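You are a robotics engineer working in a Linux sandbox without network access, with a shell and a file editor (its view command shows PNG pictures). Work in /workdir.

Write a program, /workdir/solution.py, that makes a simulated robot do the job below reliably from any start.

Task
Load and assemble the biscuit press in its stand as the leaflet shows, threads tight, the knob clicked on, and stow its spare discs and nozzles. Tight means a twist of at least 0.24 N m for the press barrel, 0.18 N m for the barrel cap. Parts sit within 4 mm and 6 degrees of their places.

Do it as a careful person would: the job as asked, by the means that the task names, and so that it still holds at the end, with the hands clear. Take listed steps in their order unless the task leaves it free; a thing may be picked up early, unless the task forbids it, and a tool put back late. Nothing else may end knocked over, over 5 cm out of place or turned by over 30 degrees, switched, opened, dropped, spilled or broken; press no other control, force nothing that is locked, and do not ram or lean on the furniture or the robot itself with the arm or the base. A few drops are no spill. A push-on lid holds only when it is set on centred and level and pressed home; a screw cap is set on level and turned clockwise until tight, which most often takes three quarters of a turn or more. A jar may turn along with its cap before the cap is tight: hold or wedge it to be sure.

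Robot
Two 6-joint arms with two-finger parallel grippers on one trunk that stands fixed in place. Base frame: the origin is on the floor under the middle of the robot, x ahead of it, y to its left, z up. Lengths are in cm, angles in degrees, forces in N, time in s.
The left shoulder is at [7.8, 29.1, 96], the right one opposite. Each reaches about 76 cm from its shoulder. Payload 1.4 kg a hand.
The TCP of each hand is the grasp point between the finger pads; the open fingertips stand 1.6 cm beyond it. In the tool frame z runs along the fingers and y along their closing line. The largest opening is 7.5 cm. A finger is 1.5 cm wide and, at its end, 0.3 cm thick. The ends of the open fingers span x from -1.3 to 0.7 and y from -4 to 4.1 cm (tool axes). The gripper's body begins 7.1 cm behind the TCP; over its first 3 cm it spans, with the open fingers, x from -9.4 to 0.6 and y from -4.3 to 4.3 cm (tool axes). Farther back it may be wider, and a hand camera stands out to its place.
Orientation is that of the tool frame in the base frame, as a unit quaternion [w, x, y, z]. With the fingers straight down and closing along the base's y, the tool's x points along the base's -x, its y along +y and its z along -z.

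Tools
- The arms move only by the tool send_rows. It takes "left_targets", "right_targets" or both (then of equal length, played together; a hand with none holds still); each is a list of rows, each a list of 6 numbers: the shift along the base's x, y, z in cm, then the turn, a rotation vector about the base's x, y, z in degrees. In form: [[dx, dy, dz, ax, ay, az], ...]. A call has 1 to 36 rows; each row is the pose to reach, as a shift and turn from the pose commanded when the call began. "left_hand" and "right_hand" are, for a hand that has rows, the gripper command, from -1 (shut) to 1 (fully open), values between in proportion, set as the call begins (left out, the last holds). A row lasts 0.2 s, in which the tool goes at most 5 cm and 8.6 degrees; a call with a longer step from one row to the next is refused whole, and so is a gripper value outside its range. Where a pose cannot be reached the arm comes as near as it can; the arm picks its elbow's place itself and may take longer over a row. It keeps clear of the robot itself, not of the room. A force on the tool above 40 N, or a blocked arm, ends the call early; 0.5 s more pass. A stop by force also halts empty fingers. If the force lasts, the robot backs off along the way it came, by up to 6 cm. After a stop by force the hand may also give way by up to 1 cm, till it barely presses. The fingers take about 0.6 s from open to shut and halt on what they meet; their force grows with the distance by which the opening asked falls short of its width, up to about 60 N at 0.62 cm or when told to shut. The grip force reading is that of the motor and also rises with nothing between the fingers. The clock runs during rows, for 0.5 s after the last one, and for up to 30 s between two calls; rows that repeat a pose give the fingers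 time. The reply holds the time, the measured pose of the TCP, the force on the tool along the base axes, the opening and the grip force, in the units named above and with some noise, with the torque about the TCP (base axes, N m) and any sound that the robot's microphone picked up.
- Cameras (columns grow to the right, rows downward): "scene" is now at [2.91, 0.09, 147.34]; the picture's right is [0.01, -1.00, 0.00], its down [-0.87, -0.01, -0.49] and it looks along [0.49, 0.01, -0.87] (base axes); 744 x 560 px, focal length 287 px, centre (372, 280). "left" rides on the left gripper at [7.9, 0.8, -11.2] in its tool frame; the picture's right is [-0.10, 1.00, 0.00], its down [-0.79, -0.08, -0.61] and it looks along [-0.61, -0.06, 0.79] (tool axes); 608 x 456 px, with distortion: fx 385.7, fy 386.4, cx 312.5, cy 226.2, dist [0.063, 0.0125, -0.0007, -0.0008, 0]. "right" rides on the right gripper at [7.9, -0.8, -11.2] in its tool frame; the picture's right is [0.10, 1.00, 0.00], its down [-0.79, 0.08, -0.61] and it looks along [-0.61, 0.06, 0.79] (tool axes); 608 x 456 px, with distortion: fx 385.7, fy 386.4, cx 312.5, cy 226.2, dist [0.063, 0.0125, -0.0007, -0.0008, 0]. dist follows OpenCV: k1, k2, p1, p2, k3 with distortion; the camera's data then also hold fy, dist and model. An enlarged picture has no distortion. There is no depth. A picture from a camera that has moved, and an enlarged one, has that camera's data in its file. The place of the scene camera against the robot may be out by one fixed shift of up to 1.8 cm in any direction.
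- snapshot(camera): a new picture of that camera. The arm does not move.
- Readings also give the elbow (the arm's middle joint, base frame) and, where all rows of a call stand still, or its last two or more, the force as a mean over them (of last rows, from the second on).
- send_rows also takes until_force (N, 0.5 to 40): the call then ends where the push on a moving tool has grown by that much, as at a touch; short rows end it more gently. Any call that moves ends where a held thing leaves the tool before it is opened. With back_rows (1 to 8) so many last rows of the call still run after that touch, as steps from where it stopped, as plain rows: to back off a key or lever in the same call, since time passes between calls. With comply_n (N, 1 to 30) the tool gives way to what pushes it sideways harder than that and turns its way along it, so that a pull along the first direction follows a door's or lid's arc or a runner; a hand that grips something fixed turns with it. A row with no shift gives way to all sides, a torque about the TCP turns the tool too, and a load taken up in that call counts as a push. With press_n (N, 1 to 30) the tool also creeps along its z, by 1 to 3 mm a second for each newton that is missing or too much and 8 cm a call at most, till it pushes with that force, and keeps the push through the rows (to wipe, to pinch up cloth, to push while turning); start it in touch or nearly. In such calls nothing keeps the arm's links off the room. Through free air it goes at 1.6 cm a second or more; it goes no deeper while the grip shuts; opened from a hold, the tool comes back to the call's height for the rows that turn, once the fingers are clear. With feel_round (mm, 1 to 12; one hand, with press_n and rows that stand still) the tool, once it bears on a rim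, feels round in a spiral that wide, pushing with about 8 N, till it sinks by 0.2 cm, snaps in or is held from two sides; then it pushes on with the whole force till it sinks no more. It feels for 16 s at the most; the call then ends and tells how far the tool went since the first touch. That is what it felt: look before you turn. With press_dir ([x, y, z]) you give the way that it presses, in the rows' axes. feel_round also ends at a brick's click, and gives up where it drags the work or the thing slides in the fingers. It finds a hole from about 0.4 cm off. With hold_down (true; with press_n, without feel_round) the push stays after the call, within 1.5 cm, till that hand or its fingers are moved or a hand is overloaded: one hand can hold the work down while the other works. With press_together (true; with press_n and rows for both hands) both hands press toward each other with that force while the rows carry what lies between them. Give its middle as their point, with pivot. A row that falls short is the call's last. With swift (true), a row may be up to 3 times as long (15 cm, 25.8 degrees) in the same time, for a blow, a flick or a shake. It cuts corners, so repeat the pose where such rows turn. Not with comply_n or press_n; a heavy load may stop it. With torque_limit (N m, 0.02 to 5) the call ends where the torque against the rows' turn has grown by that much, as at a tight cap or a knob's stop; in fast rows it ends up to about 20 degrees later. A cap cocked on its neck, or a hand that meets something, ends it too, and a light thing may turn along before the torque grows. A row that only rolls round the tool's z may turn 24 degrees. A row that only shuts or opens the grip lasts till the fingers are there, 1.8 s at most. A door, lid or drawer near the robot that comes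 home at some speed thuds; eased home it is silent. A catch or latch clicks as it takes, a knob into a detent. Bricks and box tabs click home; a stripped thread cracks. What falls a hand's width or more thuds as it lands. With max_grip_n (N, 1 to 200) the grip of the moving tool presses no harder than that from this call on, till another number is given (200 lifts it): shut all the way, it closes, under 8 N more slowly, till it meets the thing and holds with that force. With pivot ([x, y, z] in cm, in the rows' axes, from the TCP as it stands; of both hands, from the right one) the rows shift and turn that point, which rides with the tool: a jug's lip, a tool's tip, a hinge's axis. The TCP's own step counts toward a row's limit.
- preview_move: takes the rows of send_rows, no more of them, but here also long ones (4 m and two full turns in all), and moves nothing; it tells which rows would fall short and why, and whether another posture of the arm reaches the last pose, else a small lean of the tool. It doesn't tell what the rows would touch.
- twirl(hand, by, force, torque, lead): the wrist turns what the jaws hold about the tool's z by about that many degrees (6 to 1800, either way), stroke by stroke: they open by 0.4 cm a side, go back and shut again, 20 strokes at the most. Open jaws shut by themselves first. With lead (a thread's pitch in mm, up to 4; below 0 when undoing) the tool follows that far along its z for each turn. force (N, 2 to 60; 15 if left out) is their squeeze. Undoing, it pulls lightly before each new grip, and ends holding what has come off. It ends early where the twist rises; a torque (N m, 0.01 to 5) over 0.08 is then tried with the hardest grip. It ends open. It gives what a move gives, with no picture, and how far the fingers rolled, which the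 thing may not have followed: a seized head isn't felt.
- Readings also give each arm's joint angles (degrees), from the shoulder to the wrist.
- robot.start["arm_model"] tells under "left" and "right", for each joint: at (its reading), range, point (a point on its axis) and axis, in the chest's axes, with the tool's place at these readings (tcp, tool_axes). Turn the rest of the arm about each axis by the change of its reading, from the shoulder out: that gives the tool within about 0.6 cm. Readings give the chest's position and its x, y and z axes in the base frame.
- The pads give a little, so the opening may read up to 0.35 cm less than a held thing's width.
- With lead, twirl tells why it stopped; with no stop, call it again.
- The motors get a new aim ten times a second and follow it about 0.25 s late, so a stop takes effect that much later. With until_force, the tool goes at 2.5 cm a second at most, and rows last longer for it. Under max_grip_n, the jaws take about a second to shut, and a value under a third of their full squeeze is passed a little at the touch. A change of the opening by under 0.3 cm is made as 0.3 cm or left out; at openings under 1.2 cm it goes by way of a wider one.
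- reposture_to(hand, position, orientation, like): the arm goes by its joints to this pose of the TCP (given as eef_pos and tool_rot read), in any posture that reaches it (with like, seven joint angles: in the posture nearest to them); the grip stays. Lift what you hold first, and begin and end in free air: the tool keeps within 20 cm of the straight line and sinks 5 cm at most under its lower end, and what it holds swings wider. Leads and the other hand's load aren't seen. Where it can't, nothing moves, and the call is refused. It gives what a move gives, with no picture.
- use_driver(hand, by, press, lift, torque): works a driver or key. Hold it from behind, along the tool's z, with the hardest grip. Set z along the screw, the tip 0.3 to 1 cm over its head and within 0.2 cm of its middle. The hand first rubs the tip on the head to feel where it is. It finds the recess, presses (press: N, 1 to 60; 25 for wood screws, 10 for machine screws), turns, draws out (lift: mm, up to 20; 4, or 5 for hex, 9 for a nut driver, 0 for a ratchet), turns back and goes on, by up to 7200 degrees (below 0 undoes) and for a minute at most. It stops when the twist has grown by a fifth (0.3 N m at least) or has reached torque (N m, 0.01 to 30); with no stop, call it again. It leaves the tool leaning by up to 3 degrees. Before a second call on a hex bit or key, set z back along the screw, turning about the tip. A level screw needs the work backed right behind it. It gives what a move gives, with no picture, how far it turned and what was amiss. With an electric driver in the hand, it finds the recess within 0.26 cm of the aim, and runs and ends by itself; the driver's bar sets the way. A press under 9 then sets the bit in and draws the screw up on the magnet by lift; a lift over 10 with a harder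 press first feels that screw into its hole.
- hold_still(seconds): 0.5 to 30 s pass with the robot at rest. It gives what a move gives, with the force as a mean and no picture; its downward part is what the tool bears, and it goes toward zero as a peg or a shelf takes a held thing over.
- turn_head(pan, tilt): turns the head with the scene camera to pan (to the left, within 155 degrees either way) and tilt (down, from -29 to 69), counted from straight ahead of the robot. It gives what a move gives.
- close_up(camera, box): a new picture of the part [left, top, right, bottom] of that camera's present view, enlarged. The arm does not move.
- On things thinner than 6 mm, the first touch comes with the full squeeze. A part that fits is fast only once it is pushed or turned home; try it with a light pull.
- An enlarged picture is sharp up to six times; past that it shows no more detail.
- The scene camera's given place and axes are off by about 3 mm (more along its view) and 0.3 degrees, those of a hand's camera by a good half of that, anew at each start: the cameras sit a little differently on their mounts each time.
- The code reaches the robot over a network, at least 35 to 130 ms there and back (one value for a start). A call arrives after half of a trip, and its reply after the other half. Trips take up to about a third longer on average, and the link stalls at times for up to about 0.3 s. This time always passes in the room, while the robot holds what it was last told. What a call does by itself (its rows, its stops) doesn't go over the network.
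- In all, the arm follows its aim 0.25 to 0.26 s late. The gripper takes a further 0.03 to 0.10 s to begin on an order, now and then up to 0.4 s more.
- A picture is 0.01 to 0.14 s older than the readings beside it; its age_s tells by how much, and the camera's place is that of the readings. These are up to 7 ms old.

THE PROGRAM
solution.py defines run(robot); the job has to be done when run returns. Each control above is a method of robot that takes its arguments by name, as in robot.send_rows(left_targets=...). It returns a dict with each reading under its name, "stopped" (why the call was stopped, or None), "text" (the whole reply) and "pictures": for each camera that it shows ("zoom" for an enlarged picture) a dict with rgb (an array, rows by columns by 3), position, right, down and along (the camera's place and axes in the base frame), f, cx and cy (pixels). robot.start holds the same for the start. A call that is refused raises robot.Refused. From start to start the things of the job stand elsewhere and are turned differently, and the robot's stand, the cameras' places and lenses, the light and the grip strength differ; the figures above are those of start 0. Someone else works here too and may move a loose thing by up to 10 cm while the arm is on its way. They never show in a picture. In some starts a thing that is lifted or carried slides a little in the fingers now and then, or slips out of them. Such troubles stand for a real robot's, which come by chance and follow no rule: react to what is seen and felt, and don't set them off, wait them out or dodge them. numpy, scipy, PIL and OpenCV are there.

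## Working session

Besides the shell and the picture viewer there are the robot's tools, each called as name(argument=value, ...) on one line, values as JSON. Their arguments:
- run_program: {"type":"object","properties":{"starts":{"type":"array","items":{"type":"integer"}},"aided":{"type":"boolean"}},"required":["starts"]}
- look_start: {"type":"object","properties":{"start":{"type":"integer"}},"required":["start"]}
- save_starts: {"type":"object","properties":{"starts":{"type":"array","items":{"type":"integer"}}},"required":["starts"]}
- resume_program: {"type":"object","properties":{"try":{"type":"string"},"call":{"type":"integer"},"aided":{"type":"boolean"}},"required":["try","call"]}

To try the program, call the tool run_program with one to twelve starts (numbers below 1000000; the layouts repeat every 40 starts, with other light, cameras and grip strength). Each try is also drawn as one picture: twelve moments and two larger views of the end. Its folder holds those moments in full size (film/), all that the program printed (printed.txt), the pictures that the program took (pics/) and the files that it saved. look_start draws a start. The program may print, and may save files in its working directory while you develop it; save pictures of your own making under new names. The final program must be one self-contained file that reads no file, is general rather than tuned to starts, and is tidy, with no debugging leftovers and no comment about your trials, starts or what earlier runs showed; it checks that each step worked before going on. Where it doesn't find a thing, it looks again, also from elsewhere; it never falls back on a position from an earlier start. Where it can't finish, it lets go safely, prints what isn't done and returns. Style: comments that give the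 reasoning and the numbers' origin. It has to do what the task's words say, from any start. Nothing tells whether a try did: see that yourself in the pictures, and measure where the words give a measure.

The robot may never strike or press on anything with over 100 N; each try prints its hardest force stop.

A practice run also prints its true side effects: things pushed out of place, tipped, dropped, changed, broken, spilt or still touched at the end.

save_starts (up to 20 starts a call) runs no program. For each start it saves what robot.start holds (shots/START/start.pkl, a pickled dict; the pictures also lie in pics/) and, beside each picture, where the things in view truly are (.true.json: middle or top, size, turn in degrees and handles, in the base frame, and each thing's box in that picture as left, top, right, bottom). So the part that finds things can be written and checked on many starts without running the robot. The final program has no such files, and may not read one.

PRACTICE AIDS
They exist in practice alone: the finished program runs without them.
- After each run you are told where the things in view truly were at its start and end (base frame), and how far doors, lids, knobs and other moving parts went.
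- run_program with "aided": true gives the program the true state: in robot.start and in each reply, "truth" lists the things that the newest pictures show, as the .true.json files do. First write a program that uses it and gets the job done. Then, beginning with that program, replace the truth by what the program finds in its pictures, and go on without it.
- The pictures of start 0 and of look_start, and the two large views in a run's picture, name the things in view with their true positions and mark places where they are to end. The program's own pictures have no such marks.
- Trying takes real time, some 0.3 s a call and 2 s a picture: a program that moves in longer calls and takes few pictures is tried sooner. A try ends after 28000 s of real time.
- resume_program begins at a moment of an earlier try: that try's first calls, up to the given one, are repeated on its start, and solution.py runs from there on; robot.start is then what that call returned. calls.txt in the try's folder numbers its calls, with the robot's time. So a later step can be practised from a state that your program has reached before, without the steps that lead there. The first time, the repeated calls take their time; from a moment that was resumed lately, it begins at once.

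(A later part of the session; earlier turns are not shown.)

View /workdir/view/m.png

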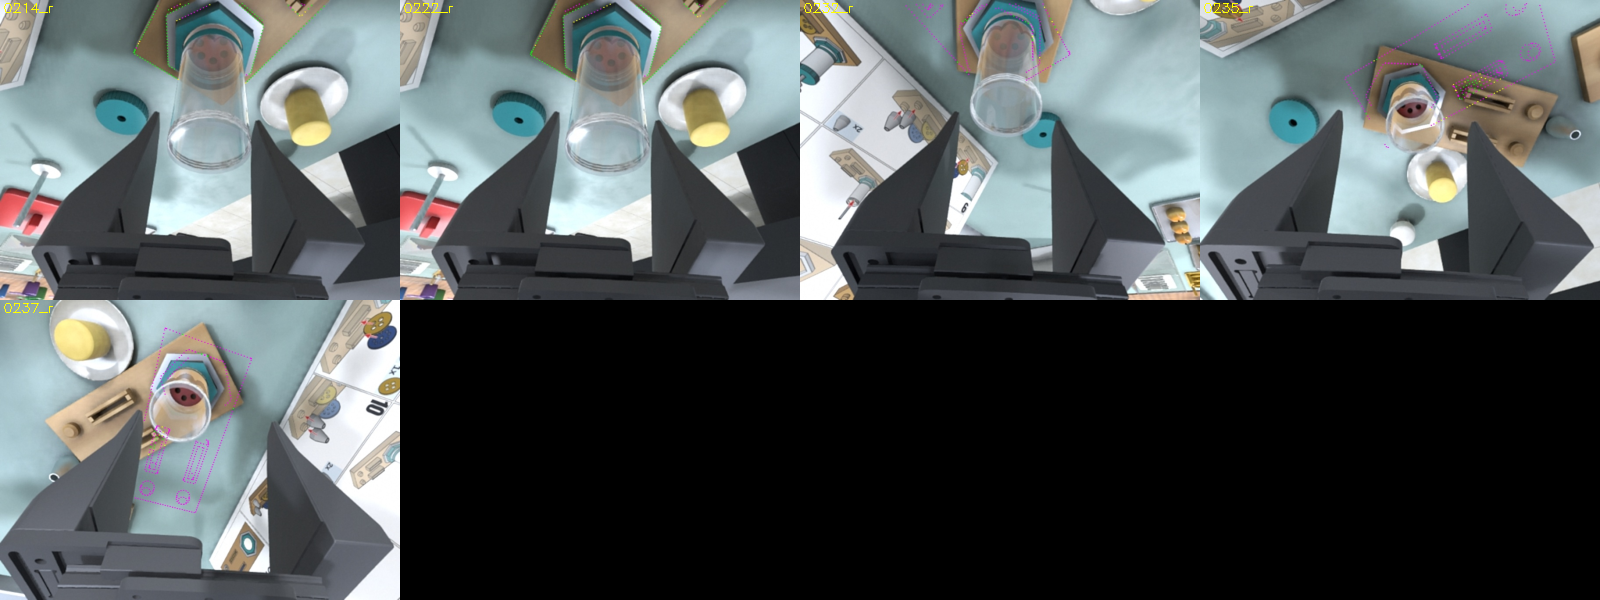

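```bash
cd /workdir; ls; wc -l src/*; cat dev/mk.sh; cat src/j_job.py
```

```text
dev
pics
runs
shots
solution.py
src
start0
surv
view
   102 src/a_geometry.py
   111 src/b_shapes.py
   336 src/c_vision.py
   155 src/d_parts.py
   260 src/e_arm.py
   182 src/f_plan.py
   131 src/g_survey.py
   346 src/h_world.py
   285 src/i_handle.py
   442 src/j_job.py
  2350 total
#!/bin/bash
# usage: mk.sh [dev file]  -> solution.py
cd /workdir; cat src/[a-z]_*.py > solution.py
for f in "$@"; do cat $f >> solution.py; done
python3 -c "compile(open('/workdir/solution.py').read(),'s','exec')"

# ---------------------------------------------------------------------------
# The job.
# ---------------------------------------------------------------------------

PUSH = 12.0     # N. The loose stand turns along at 0.2 N m; pushed down like this it holds 0.7 N m.
STRIDE = 10.0   # degrees between two looks at the twist, which grows by 0.04 N m a degree once a thread is home


class Step:
    """One picture of the leaflet. seat: the part's place in the stand's frame; short: how far above that the
    hand ends its way down; entry: how much higher again the part is clear of what it goes into;
    twist: what a thread is tightened to, in N m."""

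    def __init__(self, name, seat, short, entry, receiver=None, twist=0.0, click=False, rim=None, slack=0.4):
        self.name, self.seat, self.short, self.entry = name, seat, short, entry
        self.receiver, self.twist, self.click, self.rim, self.slack = receiver, twist, click, rim or entry, slack
        self.set_on = lifted(seat, short) if twist or click else seat       # where it rests before it is made fast


STEPS = [
    Step("ring", pose((*SOCKET, BOARD)), 0, 0.6, slack=0.3),
    Step("red disc", pose((*SOCKET, 2.6)), 1.4, 0, "ring"),
    Step("barrel", pose((*SOCKET, 3.0)), 0.6, 0.2, "ring", twist=0.48),
    Step("dough", pose((*SOCKET, 3.0)), 8.0, 2.0, "barrel", slack=0.8),
    Step("plunger", pose((*SOCKET, 8.0)), 0, 5.0, "barrel", slack=2),
    Step("cap", pose((*SOCKET, 12.05)), 0.6, 4.55, "plunger", twist=0.36, rim=3.4, slack=0.8),
    Step("knob", pose((*SOCKET, 16.05)), 0.3, 0.85, "plunger", click=True, slack=0.45),
    Step("blue disc", on_edge(*SLOTS[0], BOARD), 0.7, 0.9, slack=0.5),
    Step("yellow disc", on_edge(*SLOTS[1], BOARD), 0.7, 0.9, slack=0.5),
    Step("first nozzle", pose((*PEGS[0], BOARD)), 0, 1.2),
    Step("second nozzle", pose((*PEGS[1], BOARD)), 0, 1.2)]


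def clockwise(T, degrees):
    return T @ upright((0, 0, 0), -np.asarray(degrees, float))


class Job(Handler):
    def turning_range(self, part, at):
        """The arm, the grip at the start of a stroke and the stroke's length with which a part is best turned."""
        grips, costs, _ = rim_grips(part, 30)
        costs = costs + (angle_from_down(grips[:, :3, 2]) / 31) ** 2       # a tilted hand has to swing round as it turns
        turns, options = np.arange(0, 360, STRIDE), []
        for arm in self.arms:
            each = self.grip_costs(arm, clockwise(at, turns), grips, part.width + 1.2, HOVER, self.room.bodies(part))
            for count in range(3, 19):
                total = costs + np.mean([np.roll(each, -k, 0) for k in range(count + 1)], axis=0) + 30 / count
                first, grip = np.unravel_index(total.argmin(), total.shape)
                options.append((total.min(), arm, clockwise(pose(), turns[first]) @ grips[grip], count * STRIDE))
        cost, *choice = min(options, key=lambda option: option[0])
        if not np.isfinite(cost):
            raise Failure(f"no hand has room to turn the {part.name}")
        return choice

    def stroke(self, arm, at, grip, length, twist, idle, felt):
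        """Turns what the hand grips by up to length degrees, pushing down: in one go while the thread runs free,
        then bit by bit. idle collects what the twist reads on a free thread. Returns the angle and the twist at the end.
        A stop takes effect 0.3 s late, so the rows are 3 degrees short: the twist then overshoots by under 0.2 N m."""
        turned, stopped = 0.0, False
        while turned < length and felt < twist:
            further = min(turned + (STRIDE / 4 if stopped or felt > 0.12 else STRIDE if felt > 0.06 else length), length)
            path = arm.solve(clockwise(at, np.linspace(turned, further, max(int((further - turned) / 3), 3) + 1)) @ grip)
            try:
                arm.bear_down(path, PUSH, **{"torque_limit": 0.3} if further - turned > STRIDE else {})
            except Stopped:
                if further - turned <= STRIDE:
                    raise
                turned, stopped = max(-wrap(heading((inv(at) @ arm.tool() @ inv(grip))[:3, 0]) + 90) + 90, 0), True
                continue
            turned, stopped, reading = further, False, arm.read("moment")[2]
            felt = reading - np.median(idle)
            if felt < 0.12:
                idle.append(reading)
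        return turned, felt

    def screw(self, step, part):
        """Turns a part that sits on its thread until it is tight, taking a new grip for each stroke."""
        def place():
            return self.stand.pose @ lifted(step.seat, step.short / 2)
        part.seat = lifted(step.seat, step.short / 2)
        arm, grip, length = self.turning_range(part, place())
        arm.set_fingers(part.width + 1.2)
        self.bring(arm, lifted(place() @ grip, HOVER))
        self.sight_work(arm, part)
        arm.settle(lifted(place() @ grip, 2), tolerance=(0.15, 0.4))
        arm.line(place() @ grip, 0.6)
        total, idle, felt = 0.0, [0.07], 0.0
        while felt < step.twist:
            if total > 1800:
                raise Failure(f"the {part.name} does not take its thread")
            if total:
                arm.follow(arm.solve(clockwise(place(), np.linspace(length, 0, int(length / 7) + 2)[1:]) @ grip))
            self.sight_work(arm, part)
            arm.settle(place() @ grip, tolerance=(0.1, 0.2))
            arm.set_fingers(0, 45)
            turned, felt = self.stroke(arm, place(), grip, length, step.twist, idle, felt)
            total += turned
            arm.play([arm.rest(arm.joints)] * 2)
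            arm.set_fingers(part.width + 1.2, 45)
        arm.rise(HOVER)
        self.sight_turned_stand(arm, step.seat)
        self.check(arm, part, step.seat)

    def sight_turned_stand(self, arm, seat):
        """Finds out how far the stand has turned along with the last twist of a thread."""
        self.bring(arm, self.look_out(arm, arm.tool(), seat))
        picture = self.picture(arm.name)
        picture.pose, covariance, _ = arm.camera()
        others = neighbours(picture, self.stand, self.in_view(arm))
        fits = [Fit(picture, Body(self.stand.solids, T), lying(0.15, 1.5, 0.01), others, covariance).refine()
                for T in clockwise(self.stand.pose @ seat, np.arange(0, 22, 3)) @ inv(seat)]
        best = max(fits, key=lambda fit: fit.score)
        if best.score > max(1.15 * fits[0].score, FOUND):
            self.stand.pose = best.pose

    def side_grips(self, back=0.0, up=0.0):
        """Tool poses all round the rod, in the 2.5 cm between cap and knob, with the fingers' slanted edges
        flat on the cap and their upper corners 0.65 cm past the rod's axis; or so far back and up from there."""
        cap, R = self.parts["cap"], about(2, np.arange(0, 360, 5)) @ about(1, 54) @ DOWN
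        return pose(cap.pose[:3, 3] + Z * (cap.height + up) - R @ TIP_CORNERS[0] - (0.15 + back) * unit(R[:, :, 2] * (1, 1, 0)), R)

    def pushes(self, up):
        """Tool poses, leaning by up to 45 degrees, with the lowest corner of the shut fingertips so far above the knob."""
        knob = self.parts["knob"]
        leans = [(a, b, 0) for a in range(-45, 46, 15) for b in range(-45, 46, 15) if np.hypot(a, b) <= 45]
        R = (about(2, np.arange(0, 360, 15))[:, None] @ rot(leans) @ DOWN).reshape(-1, 3, 3)
        corners = np.array([R @ corner for corner in TIP_CORNERS])
        return pose(apply(knob.pose, Z * knob.height) + up * Z - corners[corners[..., 2].argmin(0), np.arange(len(R))], R)

    def share_out(self):
        """Which arm holds the rod with which side grip, and which pushes the knob with which push."""
        room, options = self.room, []
        others = room.bodies(*(self.parts[name] for name in ("cap", "plunger", "knob")))
        for holder, pusher in (self.arms, self.arms[::-1]):
            holds = sum(room.cost(holder, T, hand_balls(3), others, 2) for T in (self.side_grips(), self.side_grips(4, 1.5)))
            for grip in np.flatnonzero(np.isfinite(holds))[::2]:
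                room.busy = {holder: arm_balls(holder, holder.solve(self.side_grips()[grip, None]), hand_balls(0.7))}
                costs = sum(room.cost(pusher, self.pushes(up), hand_balls(0), room.bodies(self.parts["knob"]), 4) for up in (0, 3))
                fine = np.isfinite(costs)
                costs[fine] += [holds[grip] + (angle_from_down(T[:3, 2]) / 25) ** 2 + (pusher.give(pusher.solve(T)) / 0.55) ** 4
                                for T in self.pushes(0)[fine]]
                options.append((costs.min(), holder, grip, pusher, costs.argmin()))
        room.busy = {}
        cost, *choice = min(options, key=lambda option: option[0], default=[np.inf])
        if not np.isfinite(cost):
            raise Failure("the hands cannot both get at the knob")
        return choice

    def clamp_rod(self, arm, grip):
        """Pinches the rod with the fingers resting on the cap. A push on the knob then goes into the cap, not the dough."""
        arm.set_fingers(3)
        self.bring(arm, self.side_grips(4, 1.5)[grip])
        for opening, back, up in ((3, 2.5, 1), (3, 0, 1), (3, 0, 0.4), (1.5, 0, 0.3)):     # coming in lower, they may drag the cap along
            arm.set_fingers(opening)
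            picture = self.picture(arm.name)
            self.sight_stand(arm, picture)
            self.sight(arm, picture, self.parts["cap"], spread(0.05, 0.3), 0.4)
            arm.settle(self.side_grips(back, up)[grip], tolerance=(0.1, 0.2))
        self.lower(arm, self.side_grips(0, -0.15)[grip])
        arm.set_fingers(0)
        if arm.opening < 0.3:
            raise Failure("the fingers missed the rod")

    def push_knob(self, arm, push):
        """Pushes on the knob with the shut fingertips, harder and harder. Tells whether it was heard to snap on."""
        arm.set_fingers(0, 20)
        self.bring(arm, self.pushes(3)[push])
        self.sight_work(arm, self.parts["knob"])
        arm.settle(self.pushes(0.6)[push], tolerance=(0.1, 0.2))
        arm.line(self.pushes(-0.15)[push], 0.25)
        q = arm.joints
        snapped = any("snap" in arm.pulse(q, force)["text"] for force in range(14, 33, 3))      # it takes about 19 N
        arm.play([arm.rest(q)] * 2)
        return snapped

    def click_on(self):
        holder, grip, pusher, push = self.share_out()
        try:
            self.clamp_rod(holder, grip)
            self.keep_still(holder)
            snapped = self.push_knob(pusher, push)
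        finally:
            self.back_off(pusher)
            self.park(pusher)
            self.room.busy = {}
            if norm(step_between(holder.tool(), self.side_grips()[grip])[:3]) < 4:      # it has to come out sideways
                holder.set_fingers(3)
                holder.line(lifted(holder.tool(), 0.8))
                holder.line(self.side_grips(4, 1.5)[grip], 0.8)
        if not snapped:
            raise Failure("the knob did not snap on")

    def take(self, step, part):
        """Picks a part up in a grip that suits its place, if need be after moving it to a better spot."""
        for _ in range(5):
            target = self.stand.pose @ lifted(step.seat, step.short + 0.4 * (step.entry == 0))
            for choice in self.grip_choices(part, part.pose, target):
                grasp = self.plan(part, part.pose, [target], step.entry + HOVER, choice)
                if grasp:
                    self.pick(part, grasp)
                    return grasp, inv(target) @ grasp.target
            self.stage(part, target, step.entry + HOVER)
        raise Failure(f"no hand can take the {part.name} to its place")

    def insert(self, arm, step, goal):
        """Lowers the load into its place; where it sticks, it is lifted out and aimed anew, a little to one side."""
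        for count in range(5):
            goal = self.aim(arm, goal, step.entry + 0.8, self.parts.get(step.receiver))
            left = self.lower(arm, pose(spiral(count, 0.05)) @ self.stand.pose @ goal @ inv(arm.hold), step.rim, 0.08 + 0.015 * count)
            if step.entry <= 2:     # over so short a way a part may just have slid or tipped between the pads
                if not self.gauge(arm)[1] and step.name == "dough":
                    raise Failure("the dough has tipped in the fingers")
                left = (arm.load.pose - self.stand.pose @ goal)[2, 3]
            if left < step.slack:
                return goal
            arm.line(lifted(arm.tool(), step.entry + 1.5 - left), 0.5)
        raise Failure(f"the {step.name} does not go in")

    def set_on_thread(self, arm, goal):
        """Lowers the barrel until its thread catches. That happens a mere 0.2 cm below the ring's rim, too little
        to go by. A light pull tells for sure, for the ring then comes along."""
        ring = self.parts["ring"]

        def ring_height():
            picture, _ = self.gauge(arm)
            return track(picture, ring, spread((0.07, 0.07, 0.4), 0.3), neighbours(picture, ring, self.in_view(arm)), 0.4).pose[2, 3]
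        goal = self.aim(arm, goal, 1.3, ring)
        at_rest = ring_height()
        for hop in range(20):       # the foot has to come down within 0.1 cm, which it does every other time
            target = pose(spiral(hop, 0.04)) @ self.stand.pose @ goal
            arm.settle(lifted(target, 0.7 if hop else 1.3) @ inv(arm.hold), arm.hold[:3, 3], (0.08, 0.3))
            self.lower(arm, lifted(target, -1) @ inv(arm.hold))
            touching = arm.joints
            arm.settle(lifted(arm.tool(), 0.5), arm.hold[:3, 3], (0.3, 0.1))        # the socket is 0.6 cm deep
            if ring_height() > at_rest + 0.2:
                self.lower(arm, lifted(arm.tool(touching), -0.2))
                return
            # The camera tells best in which direction the barrel's foot lies; the touch tells how far off.
            sight, tool = arm.hold[:3, 3] - arm.mount[:3, 3], arm.tool(touching)
            arm.hold = pose(sight * (target[2, 3] + 0.2 - (tool @ arm.hold)[2, 3]) / (tool[2, :3] @ sight)) @ arm.hold
        raise Failure("the barrel does not find its thread")

    def set_on_rod(self, arm, goal):
        """Lowers the knob over the rod's end. The dough gives way under the plunger, so the hand gets down whether
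        it has hit the hole or not; but a miss pushes back with 3 to 5 N at the full depth, a hit with 1 N at most."""
        for hop in range(12):
            if hop % 4 == 0:
                goal = self.aim(arm, goal, 1.65, self.parts["plunger"])
            target = pose(spiral(hop, 0.08)) @ self.stand.pose @ goal
            arm.settle(lifted(target, 1.25) @ inv(arm.hold), arm.hold[:3, 3], (0.06, 0.2))
            left = self.lower(arm, lifted(target, -0.15) @ inv(arm.hold))
            if arm.support() + 4 * max(left, 0) < 2.1 + 0.07 * hop:       # a hand that stops higher feels less
                return
            arm.line(lifted(arm.tool(), 1.6 - left), 0.5)
        raise Failure("the knob does not find the rod")

    def put(self, step):
        part = self.parts[step.name]
        if part.name == "red disc" and norm(part.middle - self.parts["ring"].middle) < 1.5:
            return self.check(self.nudge(part), part, step.seat)
        grasp, turn = self.take(step, part)
        arm, goal = grasp.arm, lifted(step.seat, step.short) @ turn
        if part.name == "barrel":
            self.set_on_thread(arm, goal)
        elif part.name == "knob":
            self.set_on_rod(arm, goal)
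        elif part.name == "red disc":       # it is dropped in, with the lower corners of the fingertips just above the rim
            corner = apply(goal @ grasp.grip, TIP_CORNERS)[:, 2].min()
            goal = self.insert(arm, step, lifted(goal, max(step.seat[2, 3] + step.short + 0.05 - corner, 0)))
            arm.settle(self.stand.pose @ goal @ inv(arm.hold), arm.hold[:3, 3], (0.05, 0.3))
        else:
            self.insert(arm, step, goal)
        self.release(arm, grasp.width + 0.8, HOVER)
        self.check(arm, part, step.set_on @ turn)

    def sight_dropped(self, arm, picture, disc):
        """The pose of a disc dropped into the ring: flat, or hanging with one edge on the rim and the other in the hole.
        Deep shade blurs its edges there, so it is the red area that decides."""
        ring, view = self.parts["ring"], inv(picture.pose)
        others = [body for body in neighbours(picture, ring, self.in_view(arm)) if body is not disc]
        at = Fit(picture, ring, spread(0.1, 0.3), others).slide(0.4).refine().pose
        outline = picture.pixel(apply(at, ring.corners))
        grid = np.stack(np.meshgrid(*np.linspace(outline.min(0), outline.max(0), 60).T), -1)
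        red = cv2.morphologyEx((sample(picture.likeness("red"), grid) > 0.6).astype(np.uint8), cv2.MORPH_OPEN, np.ones((3, 3), np.uint8))
        if not red.any():
            return None
        red, rays = cv2.fillConvexPoly(red, cv2.convexHull(cv2.findNonZero(red)), 1).ravel() > 0, picture.rays(grid)
        behind = cast([(ring.solids, view @ at)] + [(body.solids, view @ body.pose) for body in others], rays)[0]

        def overlap(T):
            shown = cast([(disc.solids, view @ T)], rays)[0] < behind
            return (shown & red).sum() / (shown | red).sum()
        flat = [pose((shift, 0, 0.4)) for shift in (0, 0.08)]
        hanging = [pose((shift, 0, 1.1), about(1, -21)) @ pose(-0.2 * Z) for shift in (0.15, 0.35)]
        best = max((at @ upright((0, 0, 0), a) @ T for a in range(0, 360, 30) for T in flat + hanging), key=overlap)
        return best if overlap(best) > 0.75 else None

    def sight_seated(self, arm, picture, part):
        """Fits a part in its seat and returns its pose, or None if it is not seen there."""
        if part.name == "red disc":
            return self.sight_dropped(arm, picture, part)
        if part.name == "dough":        # the barrel's wall blurs its edges; its colour shows through the barrel's mouth
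            return part.pose if Fit(picture, part, EXACT, neighbours(picture, part, self.in_view(arm))).colour_share(0) > 0.72 else None
        lean = 1.5 if part.name in ("plunger", "knob") else 3       # the barrel and the rod leave these little play
        return part.pose if self.sight(arm, picture, part, spread(0.25, lean), 0.6) else None

    def check(self, arm, part, seat):
        """Makes sure that a part sits in a seat; what one look doubts, two more decide. No seat lets a part lean
        by over 5 degrees, and a look may add 3 to that."""
        part.seat, seen = seat, None
        self.move_with_stand()
        self.bring(arm, self.look_out(arm, arm.tool(), seat, part))
        near = self.nearer(part.middle)
        further = self.views(near, part.middle, 28, 2, slant=0) if part.name == "dough" else self.views(near, part.middle, 24, 2)
        for arm, picture in zip((arm, near, near), chain([self.picture(arm.name)], further)):
            if not self.sight_stand(arm, picture):
                continue
            expected, found = part.pose, self.sight_seated(arm, picture, part)
            self.move_with_stand()
            if found is not None:
                seen, off = found, inv(expected) @ found
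                lean = abs(wrap(angle(off[:3, 2], Z), 180 if part.two_sided else 360))
                shift = apply(off, Z * part.height / 2) - Z * part.height / 2
                if norm(shift * (1, 1, 0.5 if part.name == "barrel" else 1)) < 0.4 and lean < 8:      # clear walls show their height poorly
                    part.leads, part.ghost = [], None
                    return
        if part.name == "red disc" and seen is not None:
            part.pose, part.leads, part.ghost = seen, [], None
        else:
            part.leads, part.ghost = part.leads + [part.middle], Body(part.solids, part.pose)
        part.seat, part.done = None, False
        raise Failure(f"the {part.name} is not seen in its place")

    def nudge(self, disc):
        """Brings a disc that hangs on the ring's rim into the ring: the fingertips come down on that rim, or on
        the disc's edge, and wipe inward. They rise without opening, or they would hook the ring."""
        ring = self.parts["ring"]
        R = about(2, heading(disc.pose[:3, 2]) + np.array([[90], [-90]])) @ about(1, np.arange(-30, 31, 10)) @ DOWN

        def tools(up):
            return pose(apply(ring.pose, Z * ring.height) + (up + 0.69 * np.abs(R[..., 2, :1])) * Z - R @ TIP, R).reshape(-1, 4, 4)
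        costs = np.array([self.room.cost(arm, tools(0), hand_balls(5.3), self.room.bodies(disc, ring)) for arm in self.arms])
        side, k = np.unravel_index((costs + (angle_from_down(tools(0)[:, :3, 2]) / 22) ** 2).argmin(), costs.shape)
        arm = self.arms[side]
        arm.set_fingers(5.3)
        self.bring(arm, tools(HOVER)[k])
        for up in (1.5, 0.8):
            self.sight_work(arm, ring)
            arm.settle(tools(up)[k], tolerance=(0.1, 0.2))
        arm.line(tools(-0.3)[k], 0.25)
        arm.set_fingers(3.2, 10)
        arm.line(tools(HOVER)[k], 0.8)
        return arm

    def back_off(self, arm):
        """Lifts a hand until it is clear of all things."""
        for _ in range(4):
            if self.room.clearance(arm, arm.joints[None], self.balls(arm), self.room.bodies())[0] < 2:
                arm.rise(2)

    def free_hands(self):
        """Puts back what a hand still holds, lets go of all else, and lifts the hands clear."""
        self.room.busy = {}
        for arm in self.arms:
            arm.play([arm.rest(arm.joints)] * 4)
            part = arm.load
            if arm.has_lost_load:
                part.leads.append(np.r_[(arm.tool() @ arm.hold)[:2, 3], self.room.table + 2])
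                arm.load, part.held, part.pose = None, False, None
                arm.rise(5)       # it may have landed on end right between the fingers
            elif part:
                self.back_off(arm)
                self.set_down(arm, arm.taken_from)
            elif arm.read("finger_force") > 2:
                arm.set_fingers(min(arm.opening + 1.5, FULL_OPENING))
            self.back_off(arm)

    def recover(self, step):
        """After a mishap: frees the hands, and finds out anew where the parts of this step are."""
        part, holder = self.parts[step.name], max(self.arms, key=lambda arm: norm(arm.joints - PARKED))
        self.free_hands()
        self.look_round()
        if part.seat is not None or any(norm((place - (self.stand.pose @ step.seat)[:3, 3])[:2]) < 4 for place in part.leads):
            with suppress(Failure):
                self.check(holder, part, step.set_on if part.seat is None else part.seat)
        before = STEPS[STEPS.index(step) - 1]       # the one part that no later one hides or locks in
        receiver = self.parts[before.name]
        if part.seat is None and before.name == step.receiver and not before.twist and receiver.seat is not None:
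            with suppress(Failure):
                self.check(holder, receiver, receiver.seat)

    def carry_out(self, step):
        part = self.parts[step.name]
        for arm in self.arms:
            arm.reset_aim()
        self.find_missing()     # all of them, for the arms can keep clear only of what is known
        if part.pose is None:
            raise Failure(f"the {part.name} is nowhere to be seen")
        if part.seat is None:
            self.put(step)
        if step.twist:
            self.screw(step, part)
        if step.click:
            self.click_on()
        part.done = True

    def to_do(self):
        return [step for step in STEPS if not self.parts[step.name].done]

    def work(self):
        """Does the leaflet's first open step, again and again, until none is left or one keeps going wrong."""
        mishaps, failed = Counter(), None
        while self.to_do():
            try:
                if failed:
                    self.recover(failed)
                failed = None
                self.carry_out(self.to_do()[0])
            except Failure as failure:
                failed = failed or self.to_do()[0]
                mishaps[failed] += 1
                print(f"At the {failed.name}: {failure}.")
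                if mishaps[failed] == 10:
                    return


def run(robot):
    job = Job(robot)
    for task in (job.survey, job.work):
        try:
            task()
        except Failure as failure:
            print(f"Stopped because {failure}.")
            break
    try:
        job.free_hands()
        for arm in job.arms:
            job.park(arm)
    except Failure as failure:
        print(f"The hands are not clear: {failure}.")
    print(f"Not done: {', '.join(step.name for step in job.to_do())}." if job.to_do() else "The press is assembled.")
```

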